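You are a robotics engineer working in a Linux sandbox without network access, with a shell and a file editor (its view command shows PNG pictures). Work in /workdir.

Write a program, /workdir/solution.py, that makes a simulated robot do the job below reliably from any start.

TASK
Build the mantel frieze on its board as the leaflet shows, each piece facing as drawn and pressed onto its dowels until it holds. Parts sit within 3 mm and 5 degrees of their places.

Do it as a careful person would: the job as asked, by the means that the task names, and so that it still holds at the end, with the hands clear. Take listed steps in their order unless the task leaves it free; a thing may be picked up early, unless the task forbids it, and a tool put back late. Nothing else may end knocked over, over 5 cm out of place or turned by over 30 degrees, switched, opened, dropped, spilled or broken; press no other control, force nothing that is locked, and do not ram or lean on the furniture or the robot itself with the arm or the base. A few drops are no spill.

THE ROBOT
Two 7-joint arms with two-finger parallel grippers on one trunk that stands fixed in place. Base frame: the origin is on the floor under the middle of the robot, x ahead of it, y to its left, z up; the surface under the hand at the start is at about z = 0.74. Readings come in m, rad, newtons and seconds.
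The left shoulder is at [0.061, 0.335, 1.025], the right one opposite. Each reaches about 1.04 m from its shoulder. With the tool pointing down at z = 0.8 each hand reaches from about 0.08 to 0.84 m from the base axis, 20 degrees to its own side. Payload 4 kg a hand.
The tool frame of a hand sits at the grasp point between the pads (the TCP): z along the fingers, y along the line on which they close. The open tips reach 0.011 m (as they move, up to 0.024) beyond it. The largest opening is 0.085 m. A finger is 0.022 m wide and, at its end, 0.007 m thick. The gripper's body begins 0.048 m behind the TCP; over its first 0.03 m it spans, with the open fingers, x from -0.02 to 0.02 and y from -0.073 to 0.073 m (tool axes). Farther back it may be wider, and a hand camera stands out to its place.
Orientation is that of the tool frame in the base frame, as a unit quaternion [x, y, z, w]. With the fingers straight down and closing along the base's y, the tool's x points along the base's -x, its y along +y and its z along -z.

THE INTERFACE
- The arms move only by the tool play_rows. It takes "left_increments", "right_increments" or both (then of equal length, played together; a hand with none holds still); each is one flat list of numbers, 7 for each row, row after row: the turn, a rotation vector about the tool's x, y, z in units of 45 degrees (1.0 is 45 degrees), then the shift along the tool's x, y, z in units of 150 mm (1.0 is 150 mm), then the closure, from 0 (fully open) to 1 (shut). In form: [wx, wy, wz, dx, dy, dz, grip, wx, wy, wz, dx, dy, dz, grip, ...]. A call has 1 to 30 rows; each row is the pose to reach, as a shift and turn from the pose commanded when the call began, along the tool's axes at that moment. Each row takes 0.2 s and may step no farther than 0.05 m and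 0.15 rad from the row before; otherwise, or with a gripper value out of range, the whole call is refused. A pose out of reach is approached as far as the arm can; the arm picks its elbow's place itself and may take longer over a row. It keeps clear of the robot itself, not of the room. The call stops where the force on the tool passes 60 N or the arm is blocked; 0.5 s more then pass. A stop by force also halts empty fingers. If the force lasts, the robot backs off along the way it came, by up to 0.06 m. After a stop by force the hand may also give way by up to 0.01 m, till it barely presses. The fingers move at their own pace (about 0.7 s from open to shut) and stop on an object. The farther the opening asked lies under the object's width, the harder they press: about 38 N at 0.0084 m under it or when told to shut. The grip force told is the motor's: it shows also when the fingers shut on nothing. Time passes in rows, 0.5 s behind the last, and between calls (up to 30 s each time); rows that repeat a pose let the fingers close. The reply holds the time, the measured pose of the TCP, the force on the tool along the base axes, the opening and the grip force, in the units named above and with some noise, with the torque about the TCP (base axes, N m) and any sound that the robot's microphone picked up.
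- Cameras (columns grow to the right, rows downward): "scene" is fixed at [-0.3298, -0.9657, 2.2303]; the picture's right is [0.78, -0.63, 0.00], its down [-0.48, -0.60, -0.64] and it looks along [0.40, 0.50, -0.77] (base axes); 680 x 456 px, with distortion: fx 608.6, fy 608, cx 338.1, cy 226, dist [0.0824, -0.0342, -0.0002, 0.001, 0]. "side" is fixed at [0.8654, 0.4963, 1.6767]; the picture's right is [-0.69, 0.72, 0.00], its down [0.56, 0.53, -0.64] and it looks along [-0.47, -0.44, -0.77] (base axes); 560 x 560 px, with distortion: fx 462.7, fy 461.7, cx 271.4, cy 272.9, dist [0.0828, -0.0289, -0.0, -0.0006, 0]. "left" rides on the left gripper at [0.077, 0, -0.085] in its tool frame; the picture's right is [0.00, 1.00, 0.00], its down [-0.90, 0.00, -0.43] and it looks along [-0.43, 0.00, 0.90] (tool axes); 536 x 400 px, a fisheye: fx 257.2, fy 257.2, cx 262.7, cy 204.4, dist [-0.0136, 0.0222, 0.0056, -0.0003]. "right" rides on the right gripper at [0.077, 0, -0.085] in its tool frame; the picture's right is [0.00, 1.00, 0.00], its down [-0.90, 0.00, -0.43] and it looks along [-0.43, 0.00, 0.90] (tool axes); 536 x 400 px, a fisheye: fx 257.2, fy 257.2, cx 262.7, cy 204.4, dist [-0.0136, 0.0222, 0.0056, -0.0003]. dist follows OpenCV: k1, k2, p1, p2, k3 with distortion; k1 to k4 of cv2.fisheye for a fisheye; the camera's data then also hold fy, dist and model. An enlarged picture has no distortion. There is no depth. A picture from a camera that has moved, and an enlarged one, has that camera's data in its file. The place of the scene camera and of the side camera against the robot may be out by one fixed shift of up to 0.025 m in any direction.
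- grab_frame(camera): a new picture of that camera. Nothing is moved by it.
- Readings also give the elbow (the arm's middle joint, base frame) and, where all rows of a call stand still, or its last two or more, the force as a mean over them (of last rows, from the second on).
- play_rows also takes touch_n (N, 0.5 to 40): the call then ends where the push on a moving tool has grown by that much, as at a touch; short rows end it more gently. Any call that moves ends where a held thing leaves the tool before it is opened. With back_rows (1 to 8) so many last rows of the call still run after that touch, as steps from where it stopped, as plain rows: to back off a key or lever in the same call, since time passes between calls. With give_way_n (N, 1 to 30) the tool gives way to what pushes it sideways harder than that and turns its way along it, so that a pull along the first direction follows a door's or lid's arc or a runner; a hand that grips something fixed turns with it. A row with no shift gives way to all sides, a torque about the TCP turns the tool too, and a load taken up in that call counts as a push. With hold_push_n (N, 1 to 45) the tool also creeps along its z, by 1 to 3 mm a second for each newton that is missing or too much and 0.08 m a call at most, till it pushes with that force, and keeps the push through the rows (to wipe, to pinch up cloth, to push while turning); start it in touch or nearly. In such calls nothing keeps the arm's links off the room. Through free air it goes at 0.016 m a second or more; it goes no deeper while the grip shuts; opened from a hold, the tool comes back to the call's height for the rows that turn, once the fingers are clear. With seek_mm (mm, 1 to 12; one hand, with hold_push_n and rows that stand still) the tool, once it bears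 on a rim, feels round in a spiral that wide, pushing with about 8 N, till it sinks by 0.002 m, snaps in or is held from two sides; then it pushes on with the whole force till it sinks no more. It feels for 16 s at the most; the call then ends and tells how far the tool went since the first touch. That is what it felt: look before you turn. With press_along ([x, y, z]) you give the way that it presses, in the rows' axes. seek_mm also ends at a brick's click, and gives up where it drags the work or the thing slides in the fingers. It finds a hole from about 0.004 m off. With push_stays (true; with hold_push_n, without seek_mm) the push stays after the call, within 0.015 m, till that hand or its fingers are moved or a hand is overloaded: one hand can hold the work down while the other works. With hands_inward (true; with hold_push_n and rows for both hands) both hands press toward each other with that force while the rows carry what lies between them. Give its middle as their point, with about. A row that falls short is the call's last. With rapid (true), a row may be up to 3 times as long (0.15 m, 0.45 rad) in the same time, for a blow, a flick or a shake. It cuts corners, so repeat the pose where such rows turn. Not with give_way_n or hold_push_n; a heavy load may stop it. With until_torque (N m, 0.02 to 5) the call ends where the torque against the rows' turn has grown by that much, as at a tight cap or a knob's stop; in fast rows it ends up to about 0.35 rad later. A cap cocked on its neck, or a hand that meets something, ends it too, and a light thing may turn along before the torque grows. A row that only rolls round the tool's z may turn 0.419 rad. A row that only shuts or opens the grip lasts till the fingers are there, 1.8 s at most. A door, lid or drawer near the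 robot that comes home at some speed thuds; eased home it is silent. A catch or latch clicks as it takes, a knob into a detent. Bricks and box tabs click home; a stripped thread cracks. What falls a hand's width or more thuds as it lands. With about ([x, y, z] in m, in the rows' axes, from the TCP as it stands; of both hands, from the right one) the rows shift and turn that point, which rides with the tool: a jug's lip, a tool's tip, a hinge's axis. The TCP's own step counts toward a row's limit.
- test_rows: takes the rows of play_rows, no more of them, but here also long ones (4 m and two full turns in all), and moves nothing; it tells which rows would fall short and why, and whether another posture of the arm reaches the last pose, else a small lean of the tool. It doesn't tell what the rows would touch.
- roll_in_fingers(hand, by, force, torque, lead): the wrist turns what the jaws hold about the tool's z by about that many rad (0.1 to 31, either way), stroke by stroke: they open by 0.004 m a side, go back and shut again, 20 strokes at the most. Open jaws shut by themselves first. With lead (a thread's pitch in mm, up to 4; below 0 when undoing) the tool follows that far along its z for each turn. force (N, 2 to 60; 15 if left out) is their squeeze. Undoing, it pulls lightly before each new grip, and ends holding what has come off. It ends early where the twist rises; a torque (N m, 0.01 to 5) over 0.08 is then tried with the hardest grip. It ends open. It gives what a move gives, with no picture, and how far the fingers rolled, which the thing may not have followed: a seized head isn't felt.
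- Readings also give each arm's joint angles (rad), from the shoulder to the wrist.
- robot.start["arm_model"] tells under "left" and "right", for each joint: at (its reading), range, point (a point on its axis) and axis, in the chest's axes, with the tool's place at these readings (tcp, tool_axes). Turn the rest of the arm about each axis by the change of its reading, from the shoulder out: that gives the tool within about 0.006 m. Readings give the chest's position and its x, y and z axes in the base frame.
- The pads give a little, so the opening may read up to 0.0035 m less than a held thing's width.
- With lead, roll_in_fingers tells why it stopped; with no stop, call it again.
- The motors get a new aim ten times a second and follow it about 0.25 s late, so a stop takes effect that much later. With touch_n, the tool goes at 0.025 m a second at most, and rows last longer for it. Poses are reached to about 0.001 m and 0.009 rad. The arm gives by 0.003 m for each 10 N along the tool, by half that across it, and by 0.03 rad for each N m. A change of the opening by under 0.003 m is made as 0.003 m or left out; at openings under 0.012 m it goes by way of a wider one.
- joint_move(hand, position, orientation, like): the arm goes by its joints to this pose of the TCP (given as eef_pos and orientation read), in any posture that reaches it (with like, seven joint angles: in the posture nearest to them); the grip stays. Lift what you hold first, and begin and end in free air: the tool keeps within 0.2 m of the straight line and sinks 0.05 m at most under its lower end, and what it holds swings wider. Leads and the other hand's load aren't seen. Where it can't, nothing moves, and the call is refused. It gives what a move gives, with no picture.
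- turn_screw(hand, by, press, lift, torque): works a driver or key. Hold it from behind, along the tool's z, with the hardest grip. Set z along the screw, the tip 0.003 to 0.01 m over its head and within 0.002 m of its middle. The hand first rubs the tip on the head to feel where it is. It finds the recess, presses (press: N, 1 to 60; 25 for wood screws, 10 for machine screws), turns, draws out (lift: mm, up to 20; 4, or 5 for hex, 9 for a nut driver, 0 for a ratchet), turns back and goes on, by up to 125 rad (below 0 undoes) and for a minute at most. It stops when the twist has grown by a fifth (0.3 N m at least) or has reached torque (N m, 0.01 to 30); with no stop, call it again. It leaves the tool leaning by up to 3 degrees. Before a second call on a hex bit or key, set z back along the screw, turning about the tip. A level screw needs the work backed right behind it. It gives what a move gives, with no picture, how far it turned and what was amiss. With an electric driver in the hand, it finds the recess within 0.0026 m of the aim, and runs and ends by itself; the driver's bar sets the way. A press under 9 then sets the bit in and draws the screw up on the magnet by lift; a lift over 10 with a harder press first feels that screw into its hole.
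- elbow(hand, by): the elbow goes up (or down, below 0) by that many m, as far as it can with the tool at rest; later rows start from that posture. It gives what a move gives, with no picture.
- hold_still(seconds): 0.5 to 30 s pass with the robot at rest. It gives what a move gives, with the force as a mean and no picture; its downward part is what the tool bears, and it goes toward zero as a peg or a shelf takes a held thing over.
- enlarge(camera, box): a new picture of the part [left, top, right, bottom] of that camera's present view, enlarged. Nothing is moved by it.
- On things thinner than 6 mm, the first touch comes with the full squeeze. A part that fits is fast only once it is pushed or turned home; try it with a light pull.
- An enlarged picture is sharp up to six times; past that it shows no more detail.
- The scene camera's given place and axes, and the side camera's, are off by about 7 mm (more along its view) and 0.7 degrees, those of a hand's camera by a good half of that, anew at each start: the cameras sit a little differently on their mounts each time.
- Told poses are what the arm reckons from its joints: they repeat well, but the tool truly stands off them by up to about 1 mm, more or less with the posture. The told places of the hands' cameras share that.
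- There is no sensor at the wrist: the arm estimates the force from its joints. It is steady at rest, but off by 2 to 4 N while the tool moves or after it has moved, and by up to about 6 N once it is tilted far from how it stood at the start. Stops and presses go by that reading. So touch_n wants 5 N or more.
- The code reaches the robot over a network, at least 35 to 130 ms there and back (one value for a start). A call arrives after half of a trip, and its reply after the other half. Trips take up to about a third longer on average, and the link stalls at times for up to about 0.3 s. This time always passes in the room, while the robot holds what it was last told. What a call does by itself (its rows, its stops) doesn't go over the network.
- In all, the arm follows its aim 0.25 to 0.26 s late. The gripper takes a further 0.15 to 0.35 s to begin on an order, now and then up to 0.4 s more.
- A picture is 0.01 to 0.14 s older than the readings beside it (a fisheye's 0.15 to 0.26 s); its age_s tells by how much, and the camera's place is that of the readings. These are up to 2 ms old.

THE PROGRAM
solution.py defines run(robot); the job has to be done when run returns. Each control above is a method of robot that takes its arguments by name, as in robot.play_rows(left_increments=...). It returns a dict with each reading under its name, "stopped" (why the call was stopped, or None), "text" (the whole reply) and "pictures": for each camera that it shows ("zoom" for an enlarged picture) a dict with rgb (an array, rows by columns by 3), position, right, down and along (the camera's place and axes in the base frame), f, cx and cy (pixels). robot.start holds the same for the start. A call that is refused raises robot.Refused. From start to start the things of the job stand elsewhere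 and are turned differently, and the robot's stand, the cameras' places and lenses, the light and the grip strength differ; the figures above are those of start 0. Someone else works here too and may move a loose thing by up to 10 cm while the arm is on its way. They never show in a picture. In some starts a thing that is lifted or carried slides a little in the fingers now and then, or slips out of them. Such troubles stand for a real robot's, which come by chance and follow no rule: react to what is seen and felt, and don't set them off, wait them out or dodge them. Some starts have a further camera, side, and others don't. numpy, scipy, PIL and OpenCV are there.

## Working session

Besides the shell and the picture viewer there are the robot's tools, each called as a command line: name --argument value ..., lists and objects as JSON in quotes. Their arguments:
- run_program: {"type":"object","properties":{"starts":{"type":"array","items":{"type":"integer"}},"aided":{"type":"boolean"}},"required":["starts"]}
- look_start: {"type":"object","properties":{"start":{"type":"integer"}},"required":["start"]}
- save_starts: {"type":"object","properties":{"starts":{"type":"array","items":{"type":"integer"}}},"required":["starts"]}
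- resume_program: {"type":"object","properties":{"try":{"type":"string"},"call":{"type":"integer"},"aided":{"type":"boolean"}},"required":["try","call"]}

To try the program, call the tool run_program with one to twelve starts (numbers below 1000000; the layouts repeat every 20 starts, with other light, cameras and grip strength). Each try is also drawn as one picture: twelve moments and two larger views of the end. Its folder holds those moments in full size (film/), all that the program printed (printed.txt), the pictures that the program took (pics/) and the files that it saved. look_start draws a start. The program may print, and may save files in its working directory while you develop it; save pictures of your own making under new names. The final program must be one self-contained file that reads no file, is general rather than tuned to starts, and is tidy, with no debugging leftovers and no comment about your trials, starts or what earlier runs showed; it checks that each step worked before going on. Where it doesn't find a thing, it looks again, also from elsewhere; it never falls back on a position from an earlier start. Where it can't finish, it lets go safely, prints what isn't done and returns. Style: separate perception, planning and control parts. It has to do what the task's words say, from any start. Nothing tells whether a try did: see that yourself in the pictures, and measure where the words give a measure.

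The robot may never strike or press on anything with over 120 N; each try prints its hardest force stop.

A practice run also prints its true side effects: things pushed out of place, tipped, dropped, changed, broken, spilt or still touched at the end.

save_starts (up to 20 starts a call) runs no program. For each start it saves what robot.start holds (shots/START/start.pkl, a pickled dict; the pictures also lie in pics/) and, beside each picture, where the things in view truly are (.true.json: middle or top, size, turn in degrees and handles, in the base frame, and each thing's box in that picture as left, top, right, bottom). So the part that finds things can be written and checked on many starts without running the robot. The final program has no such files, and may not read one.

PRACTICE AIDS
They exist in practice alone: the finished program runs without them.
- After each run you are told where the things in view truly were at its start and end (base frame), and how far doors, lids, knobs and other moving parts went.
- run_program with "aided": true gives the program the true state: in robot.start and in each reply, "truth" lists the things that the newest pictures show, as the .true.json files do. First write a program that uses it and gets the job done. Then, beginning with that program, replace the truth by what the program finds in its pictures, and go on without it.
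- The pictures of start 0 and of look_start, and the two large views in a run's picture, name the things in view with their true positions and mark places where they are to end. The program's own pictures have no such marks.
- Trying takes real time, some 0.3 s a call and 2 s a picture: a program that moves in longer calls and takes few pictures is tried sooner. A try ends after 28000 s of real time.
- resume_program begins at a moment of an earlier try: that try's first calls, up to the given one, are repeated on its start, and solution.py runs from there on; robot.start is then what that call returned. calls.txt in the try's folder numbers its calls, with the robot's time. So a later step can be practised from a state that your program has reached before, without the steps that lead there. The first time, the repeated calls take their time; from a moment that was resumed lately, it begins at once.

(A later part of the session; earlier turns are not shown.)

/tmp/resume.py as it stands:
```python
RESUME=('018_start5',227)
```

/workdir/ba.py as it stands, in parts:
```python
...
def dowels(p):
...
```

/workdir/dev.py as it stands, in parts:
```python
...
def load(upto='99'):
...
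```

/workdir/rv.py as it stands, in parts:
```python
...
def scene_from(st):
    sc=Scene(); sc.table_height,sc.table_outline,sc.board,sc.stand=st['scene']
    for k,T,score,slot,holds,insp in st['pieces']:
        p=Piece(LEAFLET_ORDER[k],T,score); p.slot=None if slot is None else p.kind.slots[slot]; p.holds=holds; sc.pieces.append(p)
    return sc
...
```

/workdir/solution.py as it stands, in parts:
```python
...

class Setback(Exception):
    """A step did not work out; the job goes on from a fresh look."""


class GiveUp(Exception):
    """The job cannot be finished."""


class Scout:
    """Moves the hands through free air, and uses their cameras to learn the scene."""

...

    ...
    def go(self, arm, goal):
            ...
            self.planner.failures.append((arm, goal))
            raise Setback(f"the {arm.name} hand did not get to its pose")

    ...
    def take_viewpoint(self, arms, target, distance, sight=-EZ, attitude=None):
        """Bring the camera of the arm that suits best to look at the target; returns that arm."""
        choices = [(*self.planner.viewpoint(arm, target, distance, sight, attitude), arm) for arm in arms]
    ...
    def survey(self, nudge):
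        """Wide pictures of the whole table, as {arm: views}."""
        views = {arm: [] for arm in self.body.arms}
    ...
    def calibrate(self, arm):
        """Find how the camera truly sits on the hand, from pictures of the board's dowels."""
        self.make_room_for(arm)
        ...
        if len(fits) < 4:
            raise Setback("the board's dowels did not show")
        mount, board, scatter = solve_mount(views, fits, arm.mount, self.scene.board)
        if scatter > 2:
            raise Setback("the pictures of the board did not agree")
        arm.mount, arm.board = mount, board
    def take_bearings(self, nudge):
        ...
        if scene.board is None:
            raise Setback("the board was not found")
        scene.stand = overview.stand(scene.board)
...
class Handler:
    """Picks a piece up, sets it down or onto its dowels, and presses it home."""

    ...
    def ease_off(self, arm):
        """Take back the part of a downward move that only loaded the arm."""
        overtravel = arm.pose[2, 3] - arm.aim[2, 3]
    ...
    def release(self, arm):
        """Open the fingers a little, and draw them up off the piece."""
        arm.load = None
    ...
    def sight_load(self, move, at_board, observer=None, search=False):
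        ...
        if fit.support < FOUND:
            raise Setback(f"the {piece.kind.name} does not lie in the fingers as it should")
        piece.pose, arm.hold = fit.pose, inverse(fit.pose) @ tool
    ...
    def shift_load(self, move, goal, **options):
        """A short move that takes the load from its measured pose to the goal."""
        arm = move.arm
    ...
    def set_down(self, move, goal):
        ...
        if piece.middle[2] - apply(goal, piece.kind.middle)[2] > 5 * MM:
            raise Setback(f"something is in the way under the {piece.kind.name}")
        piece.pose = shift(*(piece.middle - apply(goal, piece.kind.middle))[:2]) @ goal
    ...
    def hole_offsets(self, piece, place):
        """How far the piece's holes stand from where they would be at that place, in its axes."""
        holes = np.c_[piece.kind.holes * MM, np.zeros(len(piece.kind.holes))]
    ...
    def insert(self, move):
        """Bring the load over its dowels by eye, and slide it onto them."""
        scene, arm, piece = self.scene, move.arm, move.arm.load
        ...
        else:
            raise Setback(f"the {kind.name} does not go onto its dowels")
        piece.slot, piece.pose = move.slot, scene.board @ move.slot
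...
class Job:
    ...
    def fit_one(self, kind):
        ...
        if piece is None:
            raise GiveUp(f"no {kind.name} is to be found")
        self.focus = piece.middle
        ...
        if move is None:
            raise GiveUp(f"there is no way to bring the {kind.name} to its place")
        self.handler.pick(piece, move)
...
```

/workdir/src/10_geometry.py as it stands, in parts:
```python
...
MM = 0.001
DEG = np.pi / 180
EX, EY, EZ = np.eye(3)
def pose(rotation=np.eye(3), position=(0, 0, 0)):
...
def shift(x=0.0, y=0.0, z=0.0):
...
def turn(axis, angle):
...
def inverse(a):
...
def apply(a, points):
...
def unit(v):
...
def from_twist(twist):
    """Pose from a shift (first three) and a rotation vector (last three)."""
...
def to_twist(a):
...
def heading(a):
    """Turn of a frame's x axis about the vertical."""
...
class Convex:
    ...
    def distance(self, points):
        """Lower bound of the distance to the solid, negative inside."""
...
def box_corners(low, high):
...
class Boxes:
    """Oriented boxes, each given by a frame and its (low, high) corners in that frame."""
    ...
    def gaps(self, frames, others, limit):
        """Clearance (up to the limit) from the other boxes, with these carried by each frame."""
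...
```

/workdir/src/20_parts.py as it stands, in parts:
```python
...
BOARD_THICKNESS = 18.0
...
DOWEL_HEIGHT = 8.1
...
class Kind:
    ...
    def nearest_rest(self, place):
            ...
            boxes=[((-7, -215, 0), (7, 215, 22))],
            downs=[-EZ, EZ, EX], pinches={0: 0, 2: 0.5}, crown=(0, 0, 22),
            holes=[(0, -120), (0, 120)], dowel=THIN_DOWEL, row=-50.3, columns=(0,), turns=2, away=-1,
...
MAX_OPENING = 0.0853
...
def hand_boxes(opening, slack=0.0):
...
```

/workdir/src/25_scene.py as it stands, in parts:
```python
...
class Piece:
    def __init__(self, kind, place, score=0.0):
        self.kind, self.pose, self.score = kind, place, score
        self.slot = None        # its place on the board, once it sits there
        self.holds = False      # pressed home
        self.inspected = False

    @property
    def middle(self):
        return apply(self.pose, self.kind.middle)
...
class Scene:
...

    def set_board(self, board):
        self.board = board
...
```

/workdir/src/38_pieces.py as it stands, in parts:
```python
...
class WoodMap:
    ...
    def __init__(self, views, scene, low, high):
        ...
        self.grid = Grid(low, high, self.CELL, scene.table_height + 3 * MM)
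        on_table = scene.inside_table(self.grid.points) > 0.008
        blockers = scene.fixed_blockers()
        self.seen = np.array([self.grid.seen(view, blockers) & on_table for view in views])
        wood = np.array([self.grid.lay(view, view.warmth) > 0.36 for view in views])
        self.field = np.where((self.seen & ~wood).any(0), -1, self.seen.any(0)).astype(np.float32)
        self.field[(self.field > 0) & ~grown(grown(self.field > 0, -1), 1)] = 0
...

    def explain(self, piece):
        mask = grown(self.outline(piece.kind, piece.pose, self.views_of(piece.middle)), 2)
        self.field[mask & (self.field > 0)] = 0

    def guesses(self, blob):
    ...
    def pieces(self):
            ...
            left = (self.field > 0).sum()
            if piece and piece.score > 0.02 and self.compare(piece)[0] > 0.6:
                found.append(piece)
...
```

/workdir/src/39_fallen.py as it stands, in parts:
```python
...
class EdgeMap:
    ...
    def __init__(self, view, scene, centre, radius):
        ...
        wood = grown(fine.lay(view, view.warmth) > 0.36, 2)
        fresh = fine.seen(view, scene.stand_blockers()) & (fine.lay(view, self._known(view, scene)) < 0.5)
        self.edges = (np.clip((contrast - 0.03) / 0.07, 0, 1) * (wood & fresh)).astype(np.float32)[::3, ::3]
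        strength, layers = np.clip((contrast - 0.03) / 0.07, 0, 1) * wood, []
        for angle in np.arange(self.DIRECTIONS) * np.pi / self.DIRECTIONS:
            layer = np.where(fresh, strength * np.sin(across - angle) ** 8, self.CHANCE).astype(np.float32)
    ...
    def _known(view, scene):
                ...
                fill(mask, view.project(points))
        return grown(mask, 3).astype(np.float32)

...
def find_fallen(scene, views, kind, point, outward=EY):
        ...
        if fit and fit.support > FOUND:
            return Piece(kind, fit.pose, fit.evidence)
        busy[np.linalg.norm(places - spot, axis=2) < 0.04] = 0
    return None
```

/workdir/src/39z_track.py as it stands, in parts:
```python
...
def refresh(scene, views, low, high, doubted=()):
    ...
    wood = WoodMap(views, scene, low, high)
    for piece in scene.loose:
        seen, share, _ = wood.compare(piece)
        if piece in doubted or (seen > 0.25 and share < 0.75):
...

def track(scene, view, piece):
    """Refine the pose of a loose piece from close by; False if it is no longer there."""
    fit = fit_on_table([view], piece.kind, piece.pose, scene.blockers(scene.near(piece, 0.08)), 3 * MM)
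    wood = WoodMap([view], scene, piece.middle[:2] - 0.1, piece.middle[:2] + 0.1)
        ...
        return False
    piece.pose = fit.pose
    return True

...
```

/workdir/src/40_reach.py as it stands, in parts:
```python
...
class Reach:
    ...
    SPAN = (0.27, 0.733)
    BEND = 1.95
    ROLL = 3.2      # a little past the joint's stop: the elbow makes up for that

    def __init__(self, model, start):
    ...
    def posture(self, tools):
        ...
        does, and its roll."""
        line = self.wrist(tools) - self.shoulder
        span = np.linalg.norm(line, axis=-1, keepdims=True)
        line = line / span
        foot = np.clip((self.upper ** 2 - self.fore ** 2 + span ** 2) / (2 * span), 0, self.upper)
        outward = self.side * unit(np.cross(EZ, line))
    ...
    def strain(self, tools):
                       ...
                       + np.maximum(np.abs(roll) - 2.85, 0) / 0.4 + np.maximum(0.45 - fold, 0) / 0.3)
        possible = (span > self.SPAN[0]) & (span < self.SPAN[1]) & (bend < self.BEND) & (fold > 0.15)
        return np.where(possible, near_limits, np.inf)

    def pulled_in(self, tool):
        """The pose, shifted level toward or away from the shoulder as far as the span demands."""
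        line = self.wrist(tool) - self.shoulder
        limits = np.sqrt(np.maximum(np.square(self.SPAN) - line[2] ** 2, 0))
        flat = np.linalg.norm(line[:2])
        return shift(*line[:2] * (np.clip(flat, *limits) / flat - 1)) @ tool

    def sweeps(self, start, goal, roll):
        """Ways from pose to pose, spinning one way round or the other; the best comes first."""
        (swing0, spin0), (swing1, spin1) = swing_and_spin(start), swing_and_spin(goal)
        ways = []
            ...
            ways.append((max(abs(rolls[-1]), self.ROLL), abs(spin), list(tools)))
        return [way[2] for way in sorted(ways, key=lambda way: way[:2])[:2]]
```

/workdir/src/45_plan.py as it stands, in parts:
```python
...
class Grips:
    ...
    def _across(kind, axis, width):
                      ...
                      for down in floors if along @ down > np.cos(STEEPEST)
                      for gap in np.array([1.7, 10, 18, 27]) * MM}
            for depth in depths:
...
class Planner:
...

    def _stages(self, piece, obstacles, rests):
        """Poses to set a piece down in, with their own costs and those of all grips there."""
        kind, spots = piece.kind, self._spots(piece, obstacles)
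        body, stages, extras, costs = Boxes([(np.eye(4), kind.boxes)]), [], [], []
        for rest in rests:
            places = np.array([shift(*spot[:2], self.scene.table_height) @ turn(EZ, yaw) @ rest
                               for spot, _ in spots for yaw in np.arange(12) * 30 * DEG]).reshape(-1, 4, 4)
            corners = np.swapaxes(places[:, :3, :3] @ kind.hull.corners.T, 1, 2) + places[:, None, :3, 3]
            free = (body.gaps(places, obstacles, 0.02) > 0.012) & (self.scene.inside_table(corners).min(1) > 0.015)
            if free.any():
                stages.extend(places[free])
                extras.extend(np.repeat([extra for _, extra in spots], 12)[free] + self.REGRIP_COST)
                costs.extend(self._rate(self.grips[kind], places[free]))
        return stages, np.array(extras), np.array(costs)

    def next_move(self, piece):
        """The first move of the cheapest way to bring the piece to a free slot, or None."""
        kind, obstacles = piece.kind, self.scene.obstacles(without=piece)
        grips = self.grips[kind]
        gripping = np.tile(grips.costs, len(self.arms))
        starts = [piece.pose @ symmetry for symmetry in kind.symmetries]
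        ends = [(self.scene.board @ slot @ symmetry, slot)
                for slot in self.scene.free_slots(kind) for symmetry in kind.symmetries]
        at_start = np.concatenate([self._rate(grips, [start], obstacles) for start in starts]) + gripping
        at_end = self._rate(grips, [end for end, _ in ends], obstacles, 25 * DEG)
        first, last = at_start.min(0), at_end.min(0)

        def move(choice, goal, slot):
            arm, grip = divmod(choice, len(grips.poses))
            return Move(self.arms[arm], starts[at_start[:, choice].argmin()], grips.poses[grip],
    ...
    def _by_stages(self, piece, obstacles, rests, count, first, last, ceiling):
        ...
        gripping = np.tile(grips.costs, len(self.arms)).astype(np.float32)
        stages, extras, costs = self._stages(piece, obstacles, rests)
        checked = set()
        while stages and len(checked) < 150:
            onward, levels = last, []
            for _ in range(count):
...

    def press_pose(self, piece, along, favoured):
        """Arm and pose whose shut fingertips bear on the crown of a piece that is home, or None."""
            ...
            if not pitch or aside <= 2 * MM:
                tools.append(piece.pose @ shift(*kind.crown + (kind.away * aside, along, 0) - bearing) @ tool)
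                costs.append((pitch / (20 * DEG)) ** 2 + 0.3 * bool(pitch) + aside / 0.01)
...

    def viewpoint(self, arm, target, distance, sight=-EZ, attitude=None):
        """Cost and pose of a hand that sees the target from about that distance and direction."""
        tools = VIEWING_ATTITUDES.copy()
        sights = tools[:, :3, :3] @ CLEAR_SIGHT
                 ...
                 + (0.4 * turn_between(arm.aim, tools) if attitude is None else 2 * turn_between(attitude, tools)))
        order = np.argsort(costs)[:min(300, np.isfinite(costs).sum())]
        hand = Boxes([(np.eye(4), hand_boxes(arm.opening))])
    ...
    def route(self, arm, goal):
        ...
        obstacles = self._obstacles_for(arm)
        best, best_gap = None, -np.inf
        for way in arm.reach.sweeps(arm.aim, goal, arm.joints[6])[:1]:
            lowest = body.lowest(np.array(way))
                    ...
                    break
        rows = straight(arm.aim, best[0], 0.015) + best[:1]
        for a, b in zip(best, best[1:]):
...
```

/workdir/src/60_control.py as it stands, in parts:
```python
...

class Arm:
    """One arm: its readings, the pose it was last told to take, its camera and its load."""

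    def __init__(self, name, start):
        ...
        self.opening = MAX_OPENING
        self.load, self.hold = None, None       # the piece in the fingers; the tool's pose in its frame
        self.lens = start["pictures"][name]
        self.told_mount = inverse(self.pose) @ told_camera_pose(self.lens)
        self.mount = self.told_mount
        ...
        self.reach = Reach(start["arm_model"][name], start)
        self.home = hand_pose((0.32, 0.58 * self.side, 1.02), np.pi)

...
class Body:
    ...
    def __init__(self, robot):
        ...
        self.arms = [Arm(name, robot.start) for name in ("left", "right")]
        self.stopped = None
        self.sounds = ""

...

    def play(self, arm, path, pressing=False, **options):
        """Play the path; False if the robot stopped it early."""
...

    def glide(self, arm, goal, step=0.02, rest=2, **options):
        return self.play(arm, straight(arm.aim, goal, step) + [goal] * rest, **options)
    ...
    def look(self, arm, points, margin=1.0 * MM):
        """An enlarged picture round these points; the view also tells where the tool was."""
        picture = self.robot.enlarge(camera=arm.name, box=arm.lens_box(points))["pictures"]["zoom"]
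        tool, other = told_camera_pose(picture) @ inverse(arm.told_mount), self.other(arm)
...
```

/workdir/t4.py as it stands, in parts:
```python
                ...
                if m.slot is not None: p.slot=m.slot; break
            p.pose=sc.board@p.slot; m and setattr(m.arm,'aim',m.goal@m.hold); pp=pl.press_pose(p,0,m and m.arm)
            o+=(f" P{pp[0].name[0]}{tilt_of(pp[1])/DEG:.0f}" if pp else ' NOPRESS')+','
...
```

```bash
cd /workdir; python3 - <<'E'
from sub import *
f='src/40_reach.py'
sub(f,"""    BEND = 1.95
""","""    BEND = 1.95
    RAISE = 80 * DEG    # of the upper arm: through the upright, the shoulder's joints would flip
""",
"""        possible = (span > self.SPAN[0]) & (span < self.SPAN[1]) & (bend < self.BEND) & (fold > 0.15)
""","""        line = self.wrist(tools) - self.shoulder
        possible = ((span > self.SPAN[0]) & (span < self.SPAN[1]) & (bend < self.BEND) & (fold > 0.15)
                    & (np.linalg.norm(line[..., :2], axis=-1) > self._nearest(line[..., 2])))
""",
"""    def pulled_in(self, tool):
        \"\"\"The pose, shifted level toward or away from the shoulder as far as the span demands.\"\"\"
""","""    def _nearest(self, height):
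        \"\"\"How near the wrist may come to the shoulder's vertical, at this height over the shoulder.\"\"\"
        drop = self.upper * np.sin(self.RAISE) - height
        return self.upper * np.cos(self.RAISE) + np.sqrt(np.maximum(self.fore ** 2 - drop ** 2, 0))

    def pulled_in(self, tool):
        \"\"\"The pose, shifted level toward or away from the shoulder as far as the reach demands.\"\"\"
""",
"""        limits = np.sqrt(np.maximum(np.square(self.SPAN) - line[2] ** 2, 0))
        flat = np.linalg.norm(line[:2])
        return shift(*line[:2] * (np.clip(flat, *limits) / flat - 1)) @ tool
""","""        near, far = np.sqrt(np.maximum(np.square(self.SPAN) - line[2] ** 2, 0))
        flat = np.linalg.norm(line[:2])
        return shift(*line[:2] * (np.clip(flat, max(near, self._nearest(line[2])), far) / flat - 1)) @ tool
""",
"""    def sweeps(self, start, goal, roll):
        \"\"\"Ways from pose to pose, spinning one way round or the other; the best comes first.\"\"\"
""","""    def sweep(self, start, goal, roll):
        \"\"\"A way from pose to pose that spins the way round that the wrist's roll allows.\"\"\"
""",
"        return [way[2] for way in sorted(ways, key=lambda way: way[:2])[:2]]","        return min(ways, key=lambda way: way[:2])[2]")

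f='src/45_plan.py'
sub(f,"np.array([1.7, 10, 18, 27])","np.array([1.7, 5.5, 10, 18, 27])",
between(f,"        best, best_gap = None, -np.inf\n","        rows = straight(arm.aim, best[0]"),
"""        way = arm.reach.sweep(arm.aim, goal, arm.joints[6])
        lowest = body.lowest(np.array(way))
        best, best_gap = None, -np.inf
        for floor in self.scene.table_height + np.array([0.04, 0.052, 0.066, 0.085, 0.12, 0.18, 0.28]):
            across = [arm.reach.pulled_in(shift(z=max(floor - low, 0)) @ tool) for tool, low in zip(way, lowest)]
            dense = across[:1] + [tool for a, b in zip(across, across[1:]) for tool in straight(a, b, 0.012)]
            gap = body.gaps(np.array(dense), obstacles, 0.011).min()
            if gap > best_gap + 1e-4:
                best, best_gap = across, gap
            if gap > 0.0105:
                break
""",
between(f,"    def _stages(self","    def next_move"),
'''    def _stages(self, piece, obstacles, rests):
        """Poses to set a piece down in, with their costs: one pair of arrays for each way to rest."""
        kind, spots = piece.kind, self._spots(piece, obstacles)
        body = Boxes([(np.eye(4), kind.boxes)])
        for rest in rests if spots else ():
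            places = np.array([shift(*spot[:2], self.scene.table_height) @ turn(EZ, yaw) @ rest
                               for spot, _ in spots for yaw in np.arange(12) * 30 * DEG])
            corners = np.swapaxes(places[:, :3, :3] @ kind.hull.corners.T, 1, 2) + places[:, None, :3, 3]
            free = (body.gaps(places, obstacles, 0.02) > 0.012) & (self.scene.inside_table(corners).min(1) > 0.015)
            if free.any():
                yield places[free], np.repeat([extra for _, extra in spots], 12)[free]

    def clearance(self, arm, places):
        """Room round the hand that lets go of its load at each of these poses."""
        hand = Boxes([(np.eye(4), hand_boxes(arm.width, FINGER_SLACK))])
        return hand.gaps(places @ arm.hold, self.scene.obstacles(without=arm.load), 5 * MM)

    def resting_place(self, arm):
        """A pose on the table in which the arm can leave its load as it now holds it, or None."""
        piece = arm.load
        for places, costs in self._stages(piece, self.scene.obstacles(without=piece), [piece.kind.nearest_rest(piece.pose)]):
            tools = places @ arm.hold
            costs = costs + self._strain(arm, tools) + 0.4 * turn_between(arm.aim, tools)
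            costs[self.clearance(arm, places) < 3 * MM] = np.inf
            if np.isfinite(costs.min()):
                return places[costs.argmin()]
        return None

''',
"""        stages, extras, costs = self._stages(piece, obstacles, rests)
        checked = set()
        while stages and len(checked) < 150:
""","""        groups = list(self._stages(piece, obstacles, rests))
        if not groups:
            return None
        stages, extras = map(np.concatenate, zip(*groups))
        costs, extras = np.concatenate([self._rate(grips, places) for places, _ in groups]), extras + self.REGRIP_COST
        checked = set()
        while len(checked) < 150:
""",
"""    def viewpoint(self, arm, target, distance, sight=-EZ, attitude=None):
        \"\"\"Cost and pose of a hand that sees the target from about that distance and direction.\"\"\"
""","""    def viewpoint(self, arm, target, distance, sight=-EZ, attitude=None, wide=None):
        \"\"\"Cost and pose of a hand that sees the target from about that distance and direction.

        It may be asked to keep near an attitude, or to lay the picture's width along a line.\"\"\"
""",
"""        order = np.argsort(costs)""","""        if wide is not None:
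            costs += 12 * (1 - (tools[:, :3, 1] @ wide) ** 2)
        order = np.argsort(costs)""")

f='src/60_control.py'
sub(f,"""class Arm:
""",'''class Setback(Exception):
    """A step did not work out; the job goes on from a fresh look."""


class GiveUp(Exception):
    """The job cannot be finished."""


class Arm:
''',"(0.32, 0.58 * self.side, 1.02)","(0.35, 0.62 * self.side, 1.0)",
between(f,"    def play(self","    def glide("),
'''    def _call(self, control, **arguments):
        try:
            reply = getattr(self.robot, control)(**arguments)
        except self.robot.Refused as refusal:
            raise Setback(f"the robot refused a call: {refusal}")
        self.sounds += str(reply.get("heard", ""))
        return reply

    def _move(self, arm, goal, pressing, control, **arguments):
        """One call that moves the arm toward the goal; False if the robot stopped it early."""
        reply = self._call(control, **arguments)
        for each in self.arms:
            each.read(reply)
        miss = to_twist(inverse(goal) @ arm.pose)
        share = 0 if pressing else 0.4 if np.linalg.norm(miss[:3]) < 1.5 * MM else 0.8
        arm.aim = arm.pose if reply["stopped"] else goal @ from_twist(share * miss)     # readings scatter round the aim
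        if arm.load and "left the tool" in str(reply["stopped"]):
            raise Setback(f"the {arm.load.kind.name} slipped out of the fingers")
        return not reply["stopped"]

    def play(self, arm, path, pressing=False, **options):
        """Play the path; False if the robot stopped it early."""
        while path:
            path = straight(arm.aim, path[0], 0.048, turn_step=0.145) + path[1:]
            part, path = path[:20], path[20:]
            if not self._move(arm, part[-1], pressing, "play_rows", **{arm.name + "_increments": arm.rows(part)}, **options):
                return False
        return True

    def change_posture(self, arm, joints):
        """Keep the hand's pose, with the joints as near to these angles as can be."""
        self._move(arm, arm.aim, False, "joint_move", hand=arm.name, position=arm.aim[:3, 3].tolist(),
                   orientation=Rotation.from_matrix(arm.aim[:3, :3]).as_quat().tolist(), like=list(joints))

''',
"        self.stopped = None\n","",
'self.robot.enlarge(camera=arm.name, box=arm.lens_box(points))','self._call("enlarge", camera=arm.name, box=arm.lens_box(points))')

f='src/25_scene.py'
sub(f,"""        self.slot = None        # its place on the board, once it sits there
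        self.holds = False      # pressed home
        self.inspected = False
""","""        self.slot = None        # its place on the board, once it sits there
        self.move = None        # the move that brought it there
        self.holds = False      # pressed home
        self.inspected = False
        self.askew = False      # it has fallen, and does not rest flat on the table
""",
"""    def set_board(self, board):""","""    def surplus(self, kind):
        return sum(piece.kind is kind for piece in self.pieces) - len(kind.slots)

    def forget(self, pieces):
        self.pieces = [piece for piece in self.pieces if piece not in pieces]

    def set_board(self, board):""")

f='src/38_pieces.py'
sub(f,"""        on_table = scene.inside_table(self.grid.points) > 0.008
        blockers = scene.fixed_blockers()
        self.seen = np.array([self.grid.seen(view, blockers) & on_table for view in views])
""","""        on_table = scene.inside_table(self.grid.points) > 0.008
        blockers = scene.fixed_blockers()
        self.framed = np.any([self.grid.seen(view) for view in views], 0)
        self.seen = np.array([self.grid.seen(view, blockers) & on_table for view in views])
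""",
"""    def explain(self, piece):
        mask = grown(self.outline(piece.kind, piece.pose, self.views_of(piece.middle)), 2)
        self.field[mask & (self.field > 0)] = 0
""","""    def _cover(self, piece):
        return grown(self.outline(piece.kind, piece.pose, self.views_of(piece.middle)), 2)

    def explain(self, piece):
        self.field[self._cover(piece) & (self.field > 0)] = 0

    def is_convincing(self, piece):
        \"\"\"A small piece that the pictures cut off might be the end of a strip.\"\"\"
        if piece is None or piece.score < 0.02:
            return False
        return self.compare(piece)[0] > 0.6 if piece.kind.is_long else (
            self.compare(piece)[0] > 0.3 and self.framed[self._cover(piece)].mean() > 0.95)
""",
"            if piece and piece.score > 0.02 and self.compare(piece)[0] > 0.6:","            if self.is_convincing(piece):")
sub('src/20_parts.py',"downs=[-EZ, EZ, EX], pinches={0: 0, 2: 0.5}","downs=[-EZ, EX], pinches={0: 0, 2: 0.5}")

f='src/39z_track.py'
sub(f,between(f,"    for piece in scene.loose:\n        seen","    for piece in scene.loose:\n        wood.explain"),
"""    scene.forget(doubted)
    for piece in scene.loose:
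        seen, share, _ = wood.compare(piece)
        if seen > 0.25 and share < 0.6:
            scene.forget([piece])
""",
between(f,"    fit = fit_on_table([view], piece.kind","    piece.pose = fit.pose\n    return True"),
"""    if piece.askew:
        fit, is_wood = fit_freely(scene, [view], piece, 1.5 * MM, piece.middle), True
    else:
        fit = fit_on_table([view], piece.kind, piece.pose, scene.blockers(scene.near(piece, 0.08)), 3 * MM)
        wood = WoodMap([view], scene, piece.middle[:2] - 0.1, piece.middle[:2] + 0.1)
        is_wood = wood.compare(Piece(piece.kind, fit.pose))[1] > 0.85
    if fit.support < FOUND or not is_wood:
        return False
""")
f='src/39_fallen.py'
sub(f,"""        fresh = fine.seen(view, scene.stand_blockers()) & (fine.lay(view, self._known(view, scene)) < 0.5)
        self.edges = (np.clip((contrast - 0.03) / 0.07, 0, 1) * (wood & fresh)).astype(np.float32)[::3, ::3]
        strength, layers = np.clip((contrast - 0.03) / 0.07, 0, 1) * wood, []
""","""        fresh = fine.seen(view, scene.stand_blockers()) & ~grown(fine.lay(view, self._known(view, scene)) > 0.3, 3)
        strength, layers = np.clip((contrast - 0.03) / 0.07, 0, 1) * wood, []
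        self.edges = (strength * fresh).astype(np.float32)[::3, ::3]
""","return grown(mask, 3)","return grown(mask, 1)",
"""            return Piece(kind, fit.pose, fit.evidence)
""","""            return Piece(kind, fit.pose, fit.evidence)
""")
E
cat > src/70_job.py <<'E'
# ======================================================================================
# Control, part 2: moving about, and looking
# ======================================================================================

class Scout:
    """Moves the hands through free air, and uses their cameras to learn the scene."""

    SURVEY = ((0.39, 0.47, 0, -10), (0.39, 0.13, 0, -10),       # the camera's x and y; yaw, pitch
              (0.70, 0.13, 180, -18), (0.70, 0.47, 180, -18))
    SURVEY_HEIGHT = 1.16
    WIDE = box_corners((-0.75, -1.0, 1), (0.75, 0.55, 1))        # in the camera's frame
    CALIBRATION = ((170, 0, 0.11), (80, -15, 0.13), (0, 0, 0.13), (0, -25, 0.03), (0, 22, 0.05))    # yaw, pitch, y
    EASY_POSTURE = (-0.8, 0.4, 0.0, 1.9, 0.0, 1.1, 0.0)

    def __init__(self, body, scene, planner):
        self.body, self.scene, self.planner = body, scene, planner

    def go(self, arm, goal, tolerance=5 * MM):
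        arrived = self.body.play(arm, self.planner.route(arm, goal) + [goal] * 2)
        miss = to_twist(inverse(goal) @ arm.pose)
        if not arrived or max(np.linalg.norm(miss[:3]), 0.1 * np.linalg.norm(miss[3:])) > tolerance:
            self.planner.failures.append((arm, goal))
            raise Setback(f"the {arm.name} hand did not get to its pose")

    def park(self, arm):
        if np.linalg.norm(arm.aim[:3, 3] - arm.home[:3, 3]) > 0.03:
            self.go(arm, arm.home, 0.03)

    def make_ready(self, arm):
        """Clear the other arm out of the way, and unwind this one if its shoulder has flipped."""
        if not self.body.other(arm).load:
            self.park(self.body.other(arm))
        if not arm.load and (np.abs(arm.joints[[0, 2]]).max() > 2.2 or arm.joints[1] < -0.3):
            self.park(arm)
            self.body.change_posture(arm, self.EASY_POSTURE)

    def take_viewpoint(self, arms, target, distance, sight=-EZ, **wishes):
        """Bring the camera of the arm that suits best to look at the target; returns that arm."""
        choices = [(*self.planner.viewpoint(arm, target, distance, sight, **wishes), arm) for arm in arms]
        _, tool, arm = min(choices, key=lambda choice: choice[0])
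        if tool is None:
            raise Setback("there is no pose to look from")
        self.make_ready(arm)
        self.go(arm, tool, 0.02)
        return arm

    def look_at(self, target, distance, field, sight=-EZ, **wishes):
        """A picture of the field, which is a set of points round the target."""
        return self.body.look(self.take_viewpoint(self.body.arms, target, distance, sight, **wishes), field)

    def survey(self, nudge):
        """Wide pictures of the whole table, as {arm: views}."""
        views = {arm: [] for arm in self.body.arms}
        for arm in self.body.arms:
            self.make_ready(arm)
            for x, y, yaw, pitch in self.SURVEY:
                tool = hand_pose((0, 0, 0), yaw * DEG, pitch * DEG)
                tool[:3, 3] = np.add((x, y * arm.side, self.SURVEY_HEIGHT), nudge) - (tool @ arm.mount)[:3, 3]
                self.go(arm, arm.reach.pulled_in(tool), 0.03)
                views[arm].append(self.body.look_ahead(arm, self.WIDE, 4 * MM))
            change = table_warmth(views[arm])
            arm.table_warmth += change
            for view in views[arm]:
                view.warmth -= change
        return views

    def calibrate(self, arm):
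        """Find how the camera truly sits on the hand, from pictures of the board's dowels."""
        views, fits = [], []
        for yaw, pitch, y in self.CALIBRATION:
            board = self.scene.board
            target = board[:3, 3] + EY * y * arm.side
            attitude = hand_pose((0, 0, 0), yaw * DEG * arm.side, pitch * DEG)
            self.take_viewpoint([arm], target, 0.21, attitude[:3, :3] @ CLEAR_SIGHT, attitude=attitude)
            view = self.body.look(arm, target + box_corners((-0.1, -0.1, 0), (0.1, 0.1, 0)))
            ways = [board] if fits else [board, board @ turn(EZ, np.pi)]
            fit = max((fit_board(view, way, [0.006, 0.006, 0.005, 0.01, 0.01, 0.02], (24, 12, 5, 3)) for way in ways),
                      key=lambda fit: fit.matches[0].weights.sum())
            if len(fit.matches[0].points) >= 12:
                views.append(view)
                fits.append(fit)
                self.scene.board = fit.pose
        if len(fits) < 4:
            raise Setback("the board's dowels did not show")
        mount, board, scatter = solve_mount(views, fits, arm.mount, self.scene.board)
        if scatter > 2:
            raise Setback("the pictures of the board did not agree")
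        arm.mount, arm.board = mount, board

    def take_bearings(self, nudge):
        scene, survey = self.scene, self.survey(nudge)
        views = [view for arm_views in survey.values() for view in arm_views]
        overview = Overview(views, scene.table_height)
        scene.board = overview.board()
        if scene.board is None:
            raise Setback("the board was not found")
        scene.stand = overview.stand(scene.board)
        for arm in self.body.arms[::-1]:
            self.calibrate(arm)
            for view in survey[arm]:
                view.camera = view.tool @ arm.mount
        middle = np.mean([arm.board[:3, 3] for arm in self.body.arms], 0)
        scene.board = shift(*middle) @ turn(EZ, heading(arm.board))
        scene.table_height = middle[2] - BOARD_THICKNESS * MM
        overview = Overview(views, scene.table_height)
        scene.table_outline, scene.stand = overview.table_outline(), overview.stand(scene.board)
        refresh(scene, views, scene.table_outline.min(0), scene.table_outline.max(0))

    def survey_again(self, nudge):
        views = [view for arm_views in self.survey(nudge).values() for view in arm_views]
        outline = self.scene.table_outline
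        refresh(self.scene, views, outline.min(0), outline.max(0), [piece for piece in self.scene.loose if not piece.askew])

    def whole_view(self, piece):
        corners = apply(piece.pose, box_corners(piece.kind.low - 0.025, piece.kind.high + 0.025))
        wishes = {"wide": piece.pose[:3, 1]} if piece.kind.is_long else {}
        return self.look_at(piece.middle, 0.3 if piece.kind.is_long else 0.2, corners, **wishes), corners

    def outer_end(self, piece):
        """The end of a strip that the arms can best look at, and the level direction it faces."""
        outward = unit(piece.pose[:3, 1] * (1, 1, 0))
        ends = [(piece.middle + side * piece.kind.high[1] * outward, side * outward) for side in (1, -1)]
        return min(ends, key=lambda end: min(self.planner.viewpoint(arm, end[0], 0.19, -EZ - 1.1 * end[1])[0]
                                             for arm in self.body.arms))

    def inspect(self, piece):
        """Identify a piece on the table anew from close by; returns what is found in its stead."""
        view, corners = self.whole_view(piece)
        found = refresh(self.scene, [view], corners.min(0)[:2] - 0.03, corners.max(0)[:2] + 0.03, [piece])
        found = [new for new in found if new.kind.hull.distance(apply(inverse(new.pose), piece.middle)) < 0.01]
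        for new in found:
            if new.kind.is_long:
                end, outward = self.outer_end(new)
                end_view = self.look_at(end, 0.19, end + box_corners((-0.035,) * 3, (0.035,) * 3), -EZ - 1.1 * outward)
                read_profile(new, end_view, [view], self.scene.table_height)
            new.inspected = True
        return found

    def seek(self, lost):
        """Look from three sides for a piece that has been moved, or has fallen, near where it was."""
        scene, kind = self.scene, lost.kind
        point, outward, radius = lost.middle, EY, 0.15
        sights = [(0, 0.35, -1), (0.35, 0, -1), (0, -0.35, -1)]
        if kind.is_long:
            (point, outward), radius = self.outer_end(lost), 0.11
            sights = [-EZ - ahead * outward + aside * np.cross(EZ, outward)
                      for ahead, aside in ((0.3, 0.35), (0.8, 0), (0.3, -0.35))]
        point = np.r_[point[:2], scene.table_height]
        field = point + box_corners((-radius, -radius, 0), (radius, radius, 0))
        views = [self.look_at(point, 2 * radius, field, sight) for sight in sights]
        scene.forget([lost])
        piece = search(scene, views, kind, point, radius, outward)
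        if piece and piece.askew and kind.is_long:
            views.append(self.whole_view(piece)[0])
            piece.pose = fit_freely(scene, views, piece, 4 * MM, point).pose

    def find(self, kind, near):
        """A loose piece of this kind that has just been seen from close by, or None."""
        scene = self.scene
        further = iter([lambda: self.survey_again((0.03, 0, -0.02))]
                       + [lambda y=y: self.seek(Piece(kind, scene.board @ shift(x, y)))
                          for x, y in (((0.04, 0), (-0.06, 0), (-0.16, 0)) if kind.is_long else ((0, 0.17), (0, 0), (0, -0.17)))]
                       + [lambda: self.survey_again((-0.03, 0.04, -0.04))])
        for _ in range(30):
            candidates = ([piece for piece in scene.loose if piece.kind is kind]
                          or [piece for piece in scene.loose if piece.kind.is_long == kind.is_long
                              and scene.surplus(piece.kind) > 0 and not piece.inspected])
            if not candidates:
                look_further = next(further, None)
                if look_further is None:
                    break
                look_further()
                continue
            piece = min(candidates, key=lambda piece: np.linalg.norm(piece.middle - near) - piece.askew)
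            found = [piece] if piece.askew else self.inspect(piece)
            for new in found:
                if new.kind is kind:
                    return new
            if not found and not kind.is_long:
                self.seek(piece)
        return None


# ======================================================================================
# Control, part 3: handling one piece
# ======================================================================================

class Handler:
    """Picks a piece up, sets it down or onto its dowels, and presses it home."""

    CLOSE = box_corners((-0.7, -0.65, 1), (0.7, 0.65, 1))        # in the camera's frame
    HOVER = 35 * MM
    OVER_DOWELS = (DOWEL_HEIGHT + 2.5) * MM
    SEATED = 3.5 * MM           # a piece that has dropped onto its dowels stands lower than this
    PRESS_FORCE = 42.0
    PULL_FORCE = 9.0

    def __init__(self, body, scene, planner, scout):
        self.body, self.scene, self.planner, self.scout = body, scene, planner, scout

    def over(self, tool):
        """The pose that the fingers come down from: above, and square to the line they close on."""
        return shift(*self.HOVER * unit(EZ - tool[2, 1] * tool[:3, 1])) @ tool

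    def approach(self, arm, tool, width):
        self.scout.make_ready(arm)
        arm.opening = min(width + FINGER_SLACK, MAX_OPENING)
        self.scout.go(arm, self.over(tool))

    def grasp(self, arm, piece, tool, width):
        self.body.glide(arm, self.over(tool), rest=0)
        self.body.glide(arm, tool, step=0.005, touch_n=9)
        if np.linalg.norm(arm.pose[:3, 3] - tool[:3, 3]) > 3 * MM:
            self.planner.failures.append((arm, tool))
            raise Setback(f"the fingers met something on their way to the {piece.kind.name}")
        self.body.set_fingers(arm, 0.0)
        if not -3.5 * MM < arm.width - width < 2 * MM:
            self.planner.failures.append((arm, tool))
            raise Setback(f"the fingers did not close on the {piece.kind.name} as they should")
        arm.load, arm.hold, arm.load_width = piece, inverse(piece.pose) @ tool, width

    def check_load(self, arm):
        arm.load.pose = arm.pose @ inverse(arm.hold)
        if arm.width < arm.load_width - 4.5 * MM:
            raise Setback(f"the {arm.load.kind.name} slipped in the fingers")

    def pick(self, piece, move):
        arm, grip = move.arm, inverse(piece.pose) @ move.start @ move.hold
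        self.approach(arm, piece.pose @ grip, move.width)
        if not track(self.scene, self.body.look_ahead(arm, self.CLOSE), piece):
            raise Setback(f"the {piece.kind.name} is not where it was")
        piece.pose = piece.pose @ grip @ inverse(move.hold)
        self.grasp(arm, piece, piece.pose @ move.hold, move.width)
        piece.askew = False
        self.body.glide(arm, shift(z=self.HOVER) @ arm.aim, step=0.012, rest=0)
        self.check_load(arm)

    def ease_off(self, arm):
        """Take back the part of a downward move that only loaded the arm."""
        overtravel = arm.pose[2, 3] - arm.aim[2, 3]
        if overtravel > 1.5 * MM:
            self.body.glide(arm, shift(z=overtravel - 0.5 * MM) @ arm.aim, rest=0)

    def release(self, arm):
        """Open the fingers a little, and draw them up off the piece."""
        arm.load = None
        self.body.set_fingers(arm, arm.width + FINGER_SLACK)
        self.body.glide(arm, self.over(arm.aim), step=0.012, rest=0)

    def sight_load(self, arm, at_board, observer=None, search=False):
        """Measure the load's pose, and the board's beside it."""
        scene, piece = self.scene, arm.load
        self.check_load(arm)
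        views = [self.body.look_ahead(arm, self.CLOSE)]
        tool = views[0].tool
        if at_board:
            scene.set_board(board_in_view(scene, views[0], arm.board, piece.middle))
        if observer:
            end = piece.middle + piece.pose[:3, 1] * 0.19 * np.sign(piece.pose[1, 1] * observer.side)
            view = self.body.look(observer, end + box_corners((-0.06, -0.06, -0.05), (0.06, 0.06, 0.03)))
            view.camera = scene.board @ inverse(board_in_view(scene, view, observer.board, end)) @ view.camera
            views.append(view)
        fit = locate_held(scene, views, piece, tool, search)
        if fit.support < FOUND and not search:
            fit = locate_held(scene, views, piece, tool, True)
        if fit.support < FOUND:
            raise Setback(f"the {piece.kind.name} does not lie in the fingers as it should")
        piece.pose, arm.hold = fit.pose, inverse(fit.pose) @ tool

    def carry(self, arm, goal):
        self.scout.go(arm, goal @ arm.hold)
        self.check_load(arm)

    def shift_load(self, arm, goal, **options):
        """A short move that takes the load from its measured pose to the goal."""
        self.body.glide(arm, goal @ inverse(arm.load.pose) @ arm.aim, step=0.008, **options)
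        self.check_load(arm)

    def set_down(self, arm, goal):
        piece = arm.load
        self.carry(arm, shift(z=self.HOVER) @ goal)
        self.sight_load(arm, False, search=True)
        self.shift_load(arm, shift(z=self.HOVER) @ goal, rest=0)
        self.shift_load(arm, shift(z=-1 * MM) @ goal, touch_n=8)
        if piece.middle[2] - apply(goal, piece.kind.middle)[2] > 5 * MM:
            raise Setback(f"something is in the way under the {piece.kind.name}")
        piece.pose = shift(*(piece.middle - apply(goal, piece.kind.middle))[:2]) @ goal
        self.release(arm)

    def empty(self, arm):
        """Get rid of whatever is between the fingers: a load is left on a free part of the table."""
        piece = arm.load
        if piece:
            self.body.set_fingers(arm, 0.0)
            piece.pose = arm.pose @ inverse(arm.hold)
            if arm.width > 6 * MM:
                self.scout.make_ready(arm)
                goal = self.planner.resting_place(arm)
                if goal is not None:
                    self.scout.go(arm, shift(z=self.HOVER) @ goal @ arm.hold, 0.01)
                self.body.glide(arm, shift(z=-self.HOVER - 0.015) @ arm.aim, step=0.005, touch_n=7)
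                piece.pose = arm.pose @ inverse(arm.hold)
            arm.load = None
        if arm.opening == 0 and arm.width > 3 * MM:
            self.release(arm)

    def hole_offsets(self, piece, place):
        """How far the piece's holes stand from where they would be at that place, in its axes."""
        holes = np.c_[piece.kind.holes * MM, np.zeros(len(piece.kind.holes))]
        return apply(inverse(place) @ piece.pose, holes) - holes

    def insert(self, move):
        """Bring the load over its dowels by eye, and slide it onto them."""
        scene, arm, piece = self.scene, move.arm, move.arm.load
        kind, place = piece.kind, inverse(scene.board) @ move.goal
        aside = shift(x=2.5 * MM * kind.away)

        def over(height, offset=np.eye(4)):
            return scene.board @ shift(z=height) @ offset @ place

        beside = [other.kind.high[2] for other in scene.placed if abs(other.slot[0, 3] - place[0, 3]) < 0.045]
        clear = max(beside, default=DOWEL_HEIGHT * MM) + 0.014
        self.carry(arm, over(clear, aside))
        observer = self.body.other(arm) if kind.is_long else None
        if observer:
            end = apply(over(0.02), (0, 0.2 * observer.side * np.sign(move.goal[1, 1]), 0))
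            self.scout.take_viewpoint([observer], end, 0.19, (0.3 * -kind.away, -0.6 * observer.side, -1))
        self.sight_load(arm, True, observer, search=True)
        self.shift_load(arm, over(clear, aside), rest=0)
        self.body.sounds = ""
        for _ in range(4):
            if self.planner.clearance(arm, over(0)[None])[0] < -0.5 * MM:
                raise Setback(f"the {kind.name} has slid too far in the fingers")
            self.shift_load(arm, over(self.OVER_DOWELS, aside), touch_n=10)
            self.sight_load(arm, True, observer)
            for _ in range(3):
                self.shift_load(arm, over(self.OVER_DOWELS))
                if not kind.is_long:
                    break
                self.sight_load(arm, True, observer)
                if np.abs(self.hole_offsets(piece, over(0))[:, :2]).max() < 0.6 * MM:
                    break
            self.shift_load(arm, over(-3 * MM), touch_n=16, pressing=True)
            self.sight_load(arm, True, observer)
            offsets = np.abs(self.hole_offsets(piece, over(0))).max(0)
            self.ease_off(arm)
            if "snap" in self.body.sounds or (offsets[2] < self.SEATED and offsets[:2].max() < 2 * MM):
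                break
        else:
            raise Setback(f"the {kind.name} does not go onto its dowels")
        piece.slot, piece.pose, piece.move = move.slot, scene.board @ move.slot, move
        self.release(arm)

    def push(self, arm, tool):
        """Bear down at this pose with growing force, until the piece snaps home."""
        body = self.body
        body.glide(arm, shift(z=4 * MM) @ tool)
        tare = arm.force
        lean_on = np.array([0, 0, -3.0 * MM])
        while body.glide(arm, shift(*lean_on) @ tool, step=0.004, pressing=True) and "snap" not in body.sounds:
            force = arm.force - tare
            if force[2] > self.PRESS_FORCE or lean_on[2] < -0.04:
                break
            lean_on += np.r_[force[:2] * 0.15 * MM, -np.clip((self.PRESS_FORCE + 3 - force[2]) * 0.4, 2, 5) * MM]
        body.glide(arm, shift(z=0.012) @ tool, step=0.01, rest=1)

    def pull_lightly(self, piece):
        """Try whether a piece holds that was not heard to snap home; if not, it stays in the hand."""
        move, arm = piece.move, piece.move.arm
        tool = move.goal @ move.hold
        self.approach(arm, tool, move.width)
        piece.pose = move.goal
        self.grasp(arm, piece, tool, move.width)
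        piece.slot = None
        if self.body.glide(arm, shift(z=0.012) @ arm.aim, step=0.004, touch_n=self.PULL_FORCE):
            raise Setback(f"the {piece.kind.name} does not hold")
        piece.slot, piece.pose = move.slot, self.scene.board @ move.slot
        self.body.glide(arm, tool)
        self.release(arm)

    def press(self, piece):
        """Press a piece that sits on its dowels: in the middle, and if need be toward its ends."""
        reach = 0.8 * np.abs(piece.kind.holes).max(0) * MM
        for offset in (0 * reach, reach, -reach):
            choice = None if "snap" in self.body.sounds else self.planner.press_pose(piece, offset, piece.move.arm)
            if choice:
                arm, tool = choice
                self.scout.make_ready(arm)
                if arm.opening > 0:
                    self.body.glide(arm, self.planner.clear_above(arm), rest=0)
                    self.body.set_fingers(arm, 0.0)
                self.scout.go(arm, shift(z=0.008) @ tool)
                self.push(arm, tool)
        if "snap" not in self.body.sounds:
            self.pull_lightly(piece)
        piece.holds = True


# ======================================================================================
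# The job
# ======================================================================================

class Job:
    PATIENCE = 8        # setbacks in a row
    MOST_STEPS = 160

    def __init__(self, robot):
        self.body, self.scene = Body(robot), Scene()
        self.planner = Planner(self.scene, self.body.arms)
        self.scout = Scout(self.body, self.scene, self.planner)
        self.handler = Handler(self.body, self.scene, self.planner, self.scout)
        self.focus = np.array([0.5, 0.0, 0.75])     # where a piece was last taken or left
        self.piece = None                           # the piece in work
        self.setbacks = 0

    def missing(self):
        """The kinds of the pieces that do not yet hold on the board, in the leaflet's order."""
        return [kind for kind in LEAFLET_ORDER
                for _ in range(len(kind.slots) - sum(piece.holds for piece in self.scene.pieces if piece.kind is kind))]

    def move_one(self, kind):
        """Bring a piece of this kind onto its dowels, or one stage nearer to them."""
        self.piece = piece = self.scout.find(kind, self.focus)
        if piece is None:
            raise GiveUp(f"no {kind.name} is to be found")
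        self.focus = piece.middle
        move = self.planner.next_move(piece)
        if move is None:
            raise Setback(f"there is no way to bring the {kind.name} to its place")
        self.handler.pick(piece, move)
        if move.slot is None:
            self.handler.set_down(move.arm, move.goal)
            self.focus = piece.middle
        else:
            self.handler.insert(move)

    def recover(self):
        """After a setback: empty the hands, and look for the piece that was in work."""
        for arm in self.body.arms:
            self.handler.empty(arm)
        if self.piece and self.piece.slot is None:
            self.focus = self.piece.middle
            self.scout.seek(self.piece)
        self.piece = None

    def step(self):
        unpressed = [piece for piece in self.scene.placed if not piece.holds]
        if self.scene.table_outline is None:
            self.scout.take_bearings(np.array([0.02, 0.02, -0.01]) * (self.setbacks % 4))
        elif unpressed:
            self.piece = unpressed[0]
            self.handler.press(self.piece)
        else:
            self.move_one(self.missing()[0])
        self.piece = None

    def build(self):
        for _ in range(self.MOST_STEPS):
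            if not self.missing():
                return
            try:
                if self.setbacks:
                    self.recover()
                self.step()
                self.setbacks = 0
            except Setback as setback:
                self.setbacks += 1
                if self.setbacks == self.PATIENCE:
                    raise GiveUp(str(setback))
        raise GiveUp("too many steps have failed")

    def clear_hands(self):
        for arm in sorted(self.body.arms, key=lambda arm: arm.load is None):
            for _ in range(3):
                try:
                    self.handler.empty(arm)
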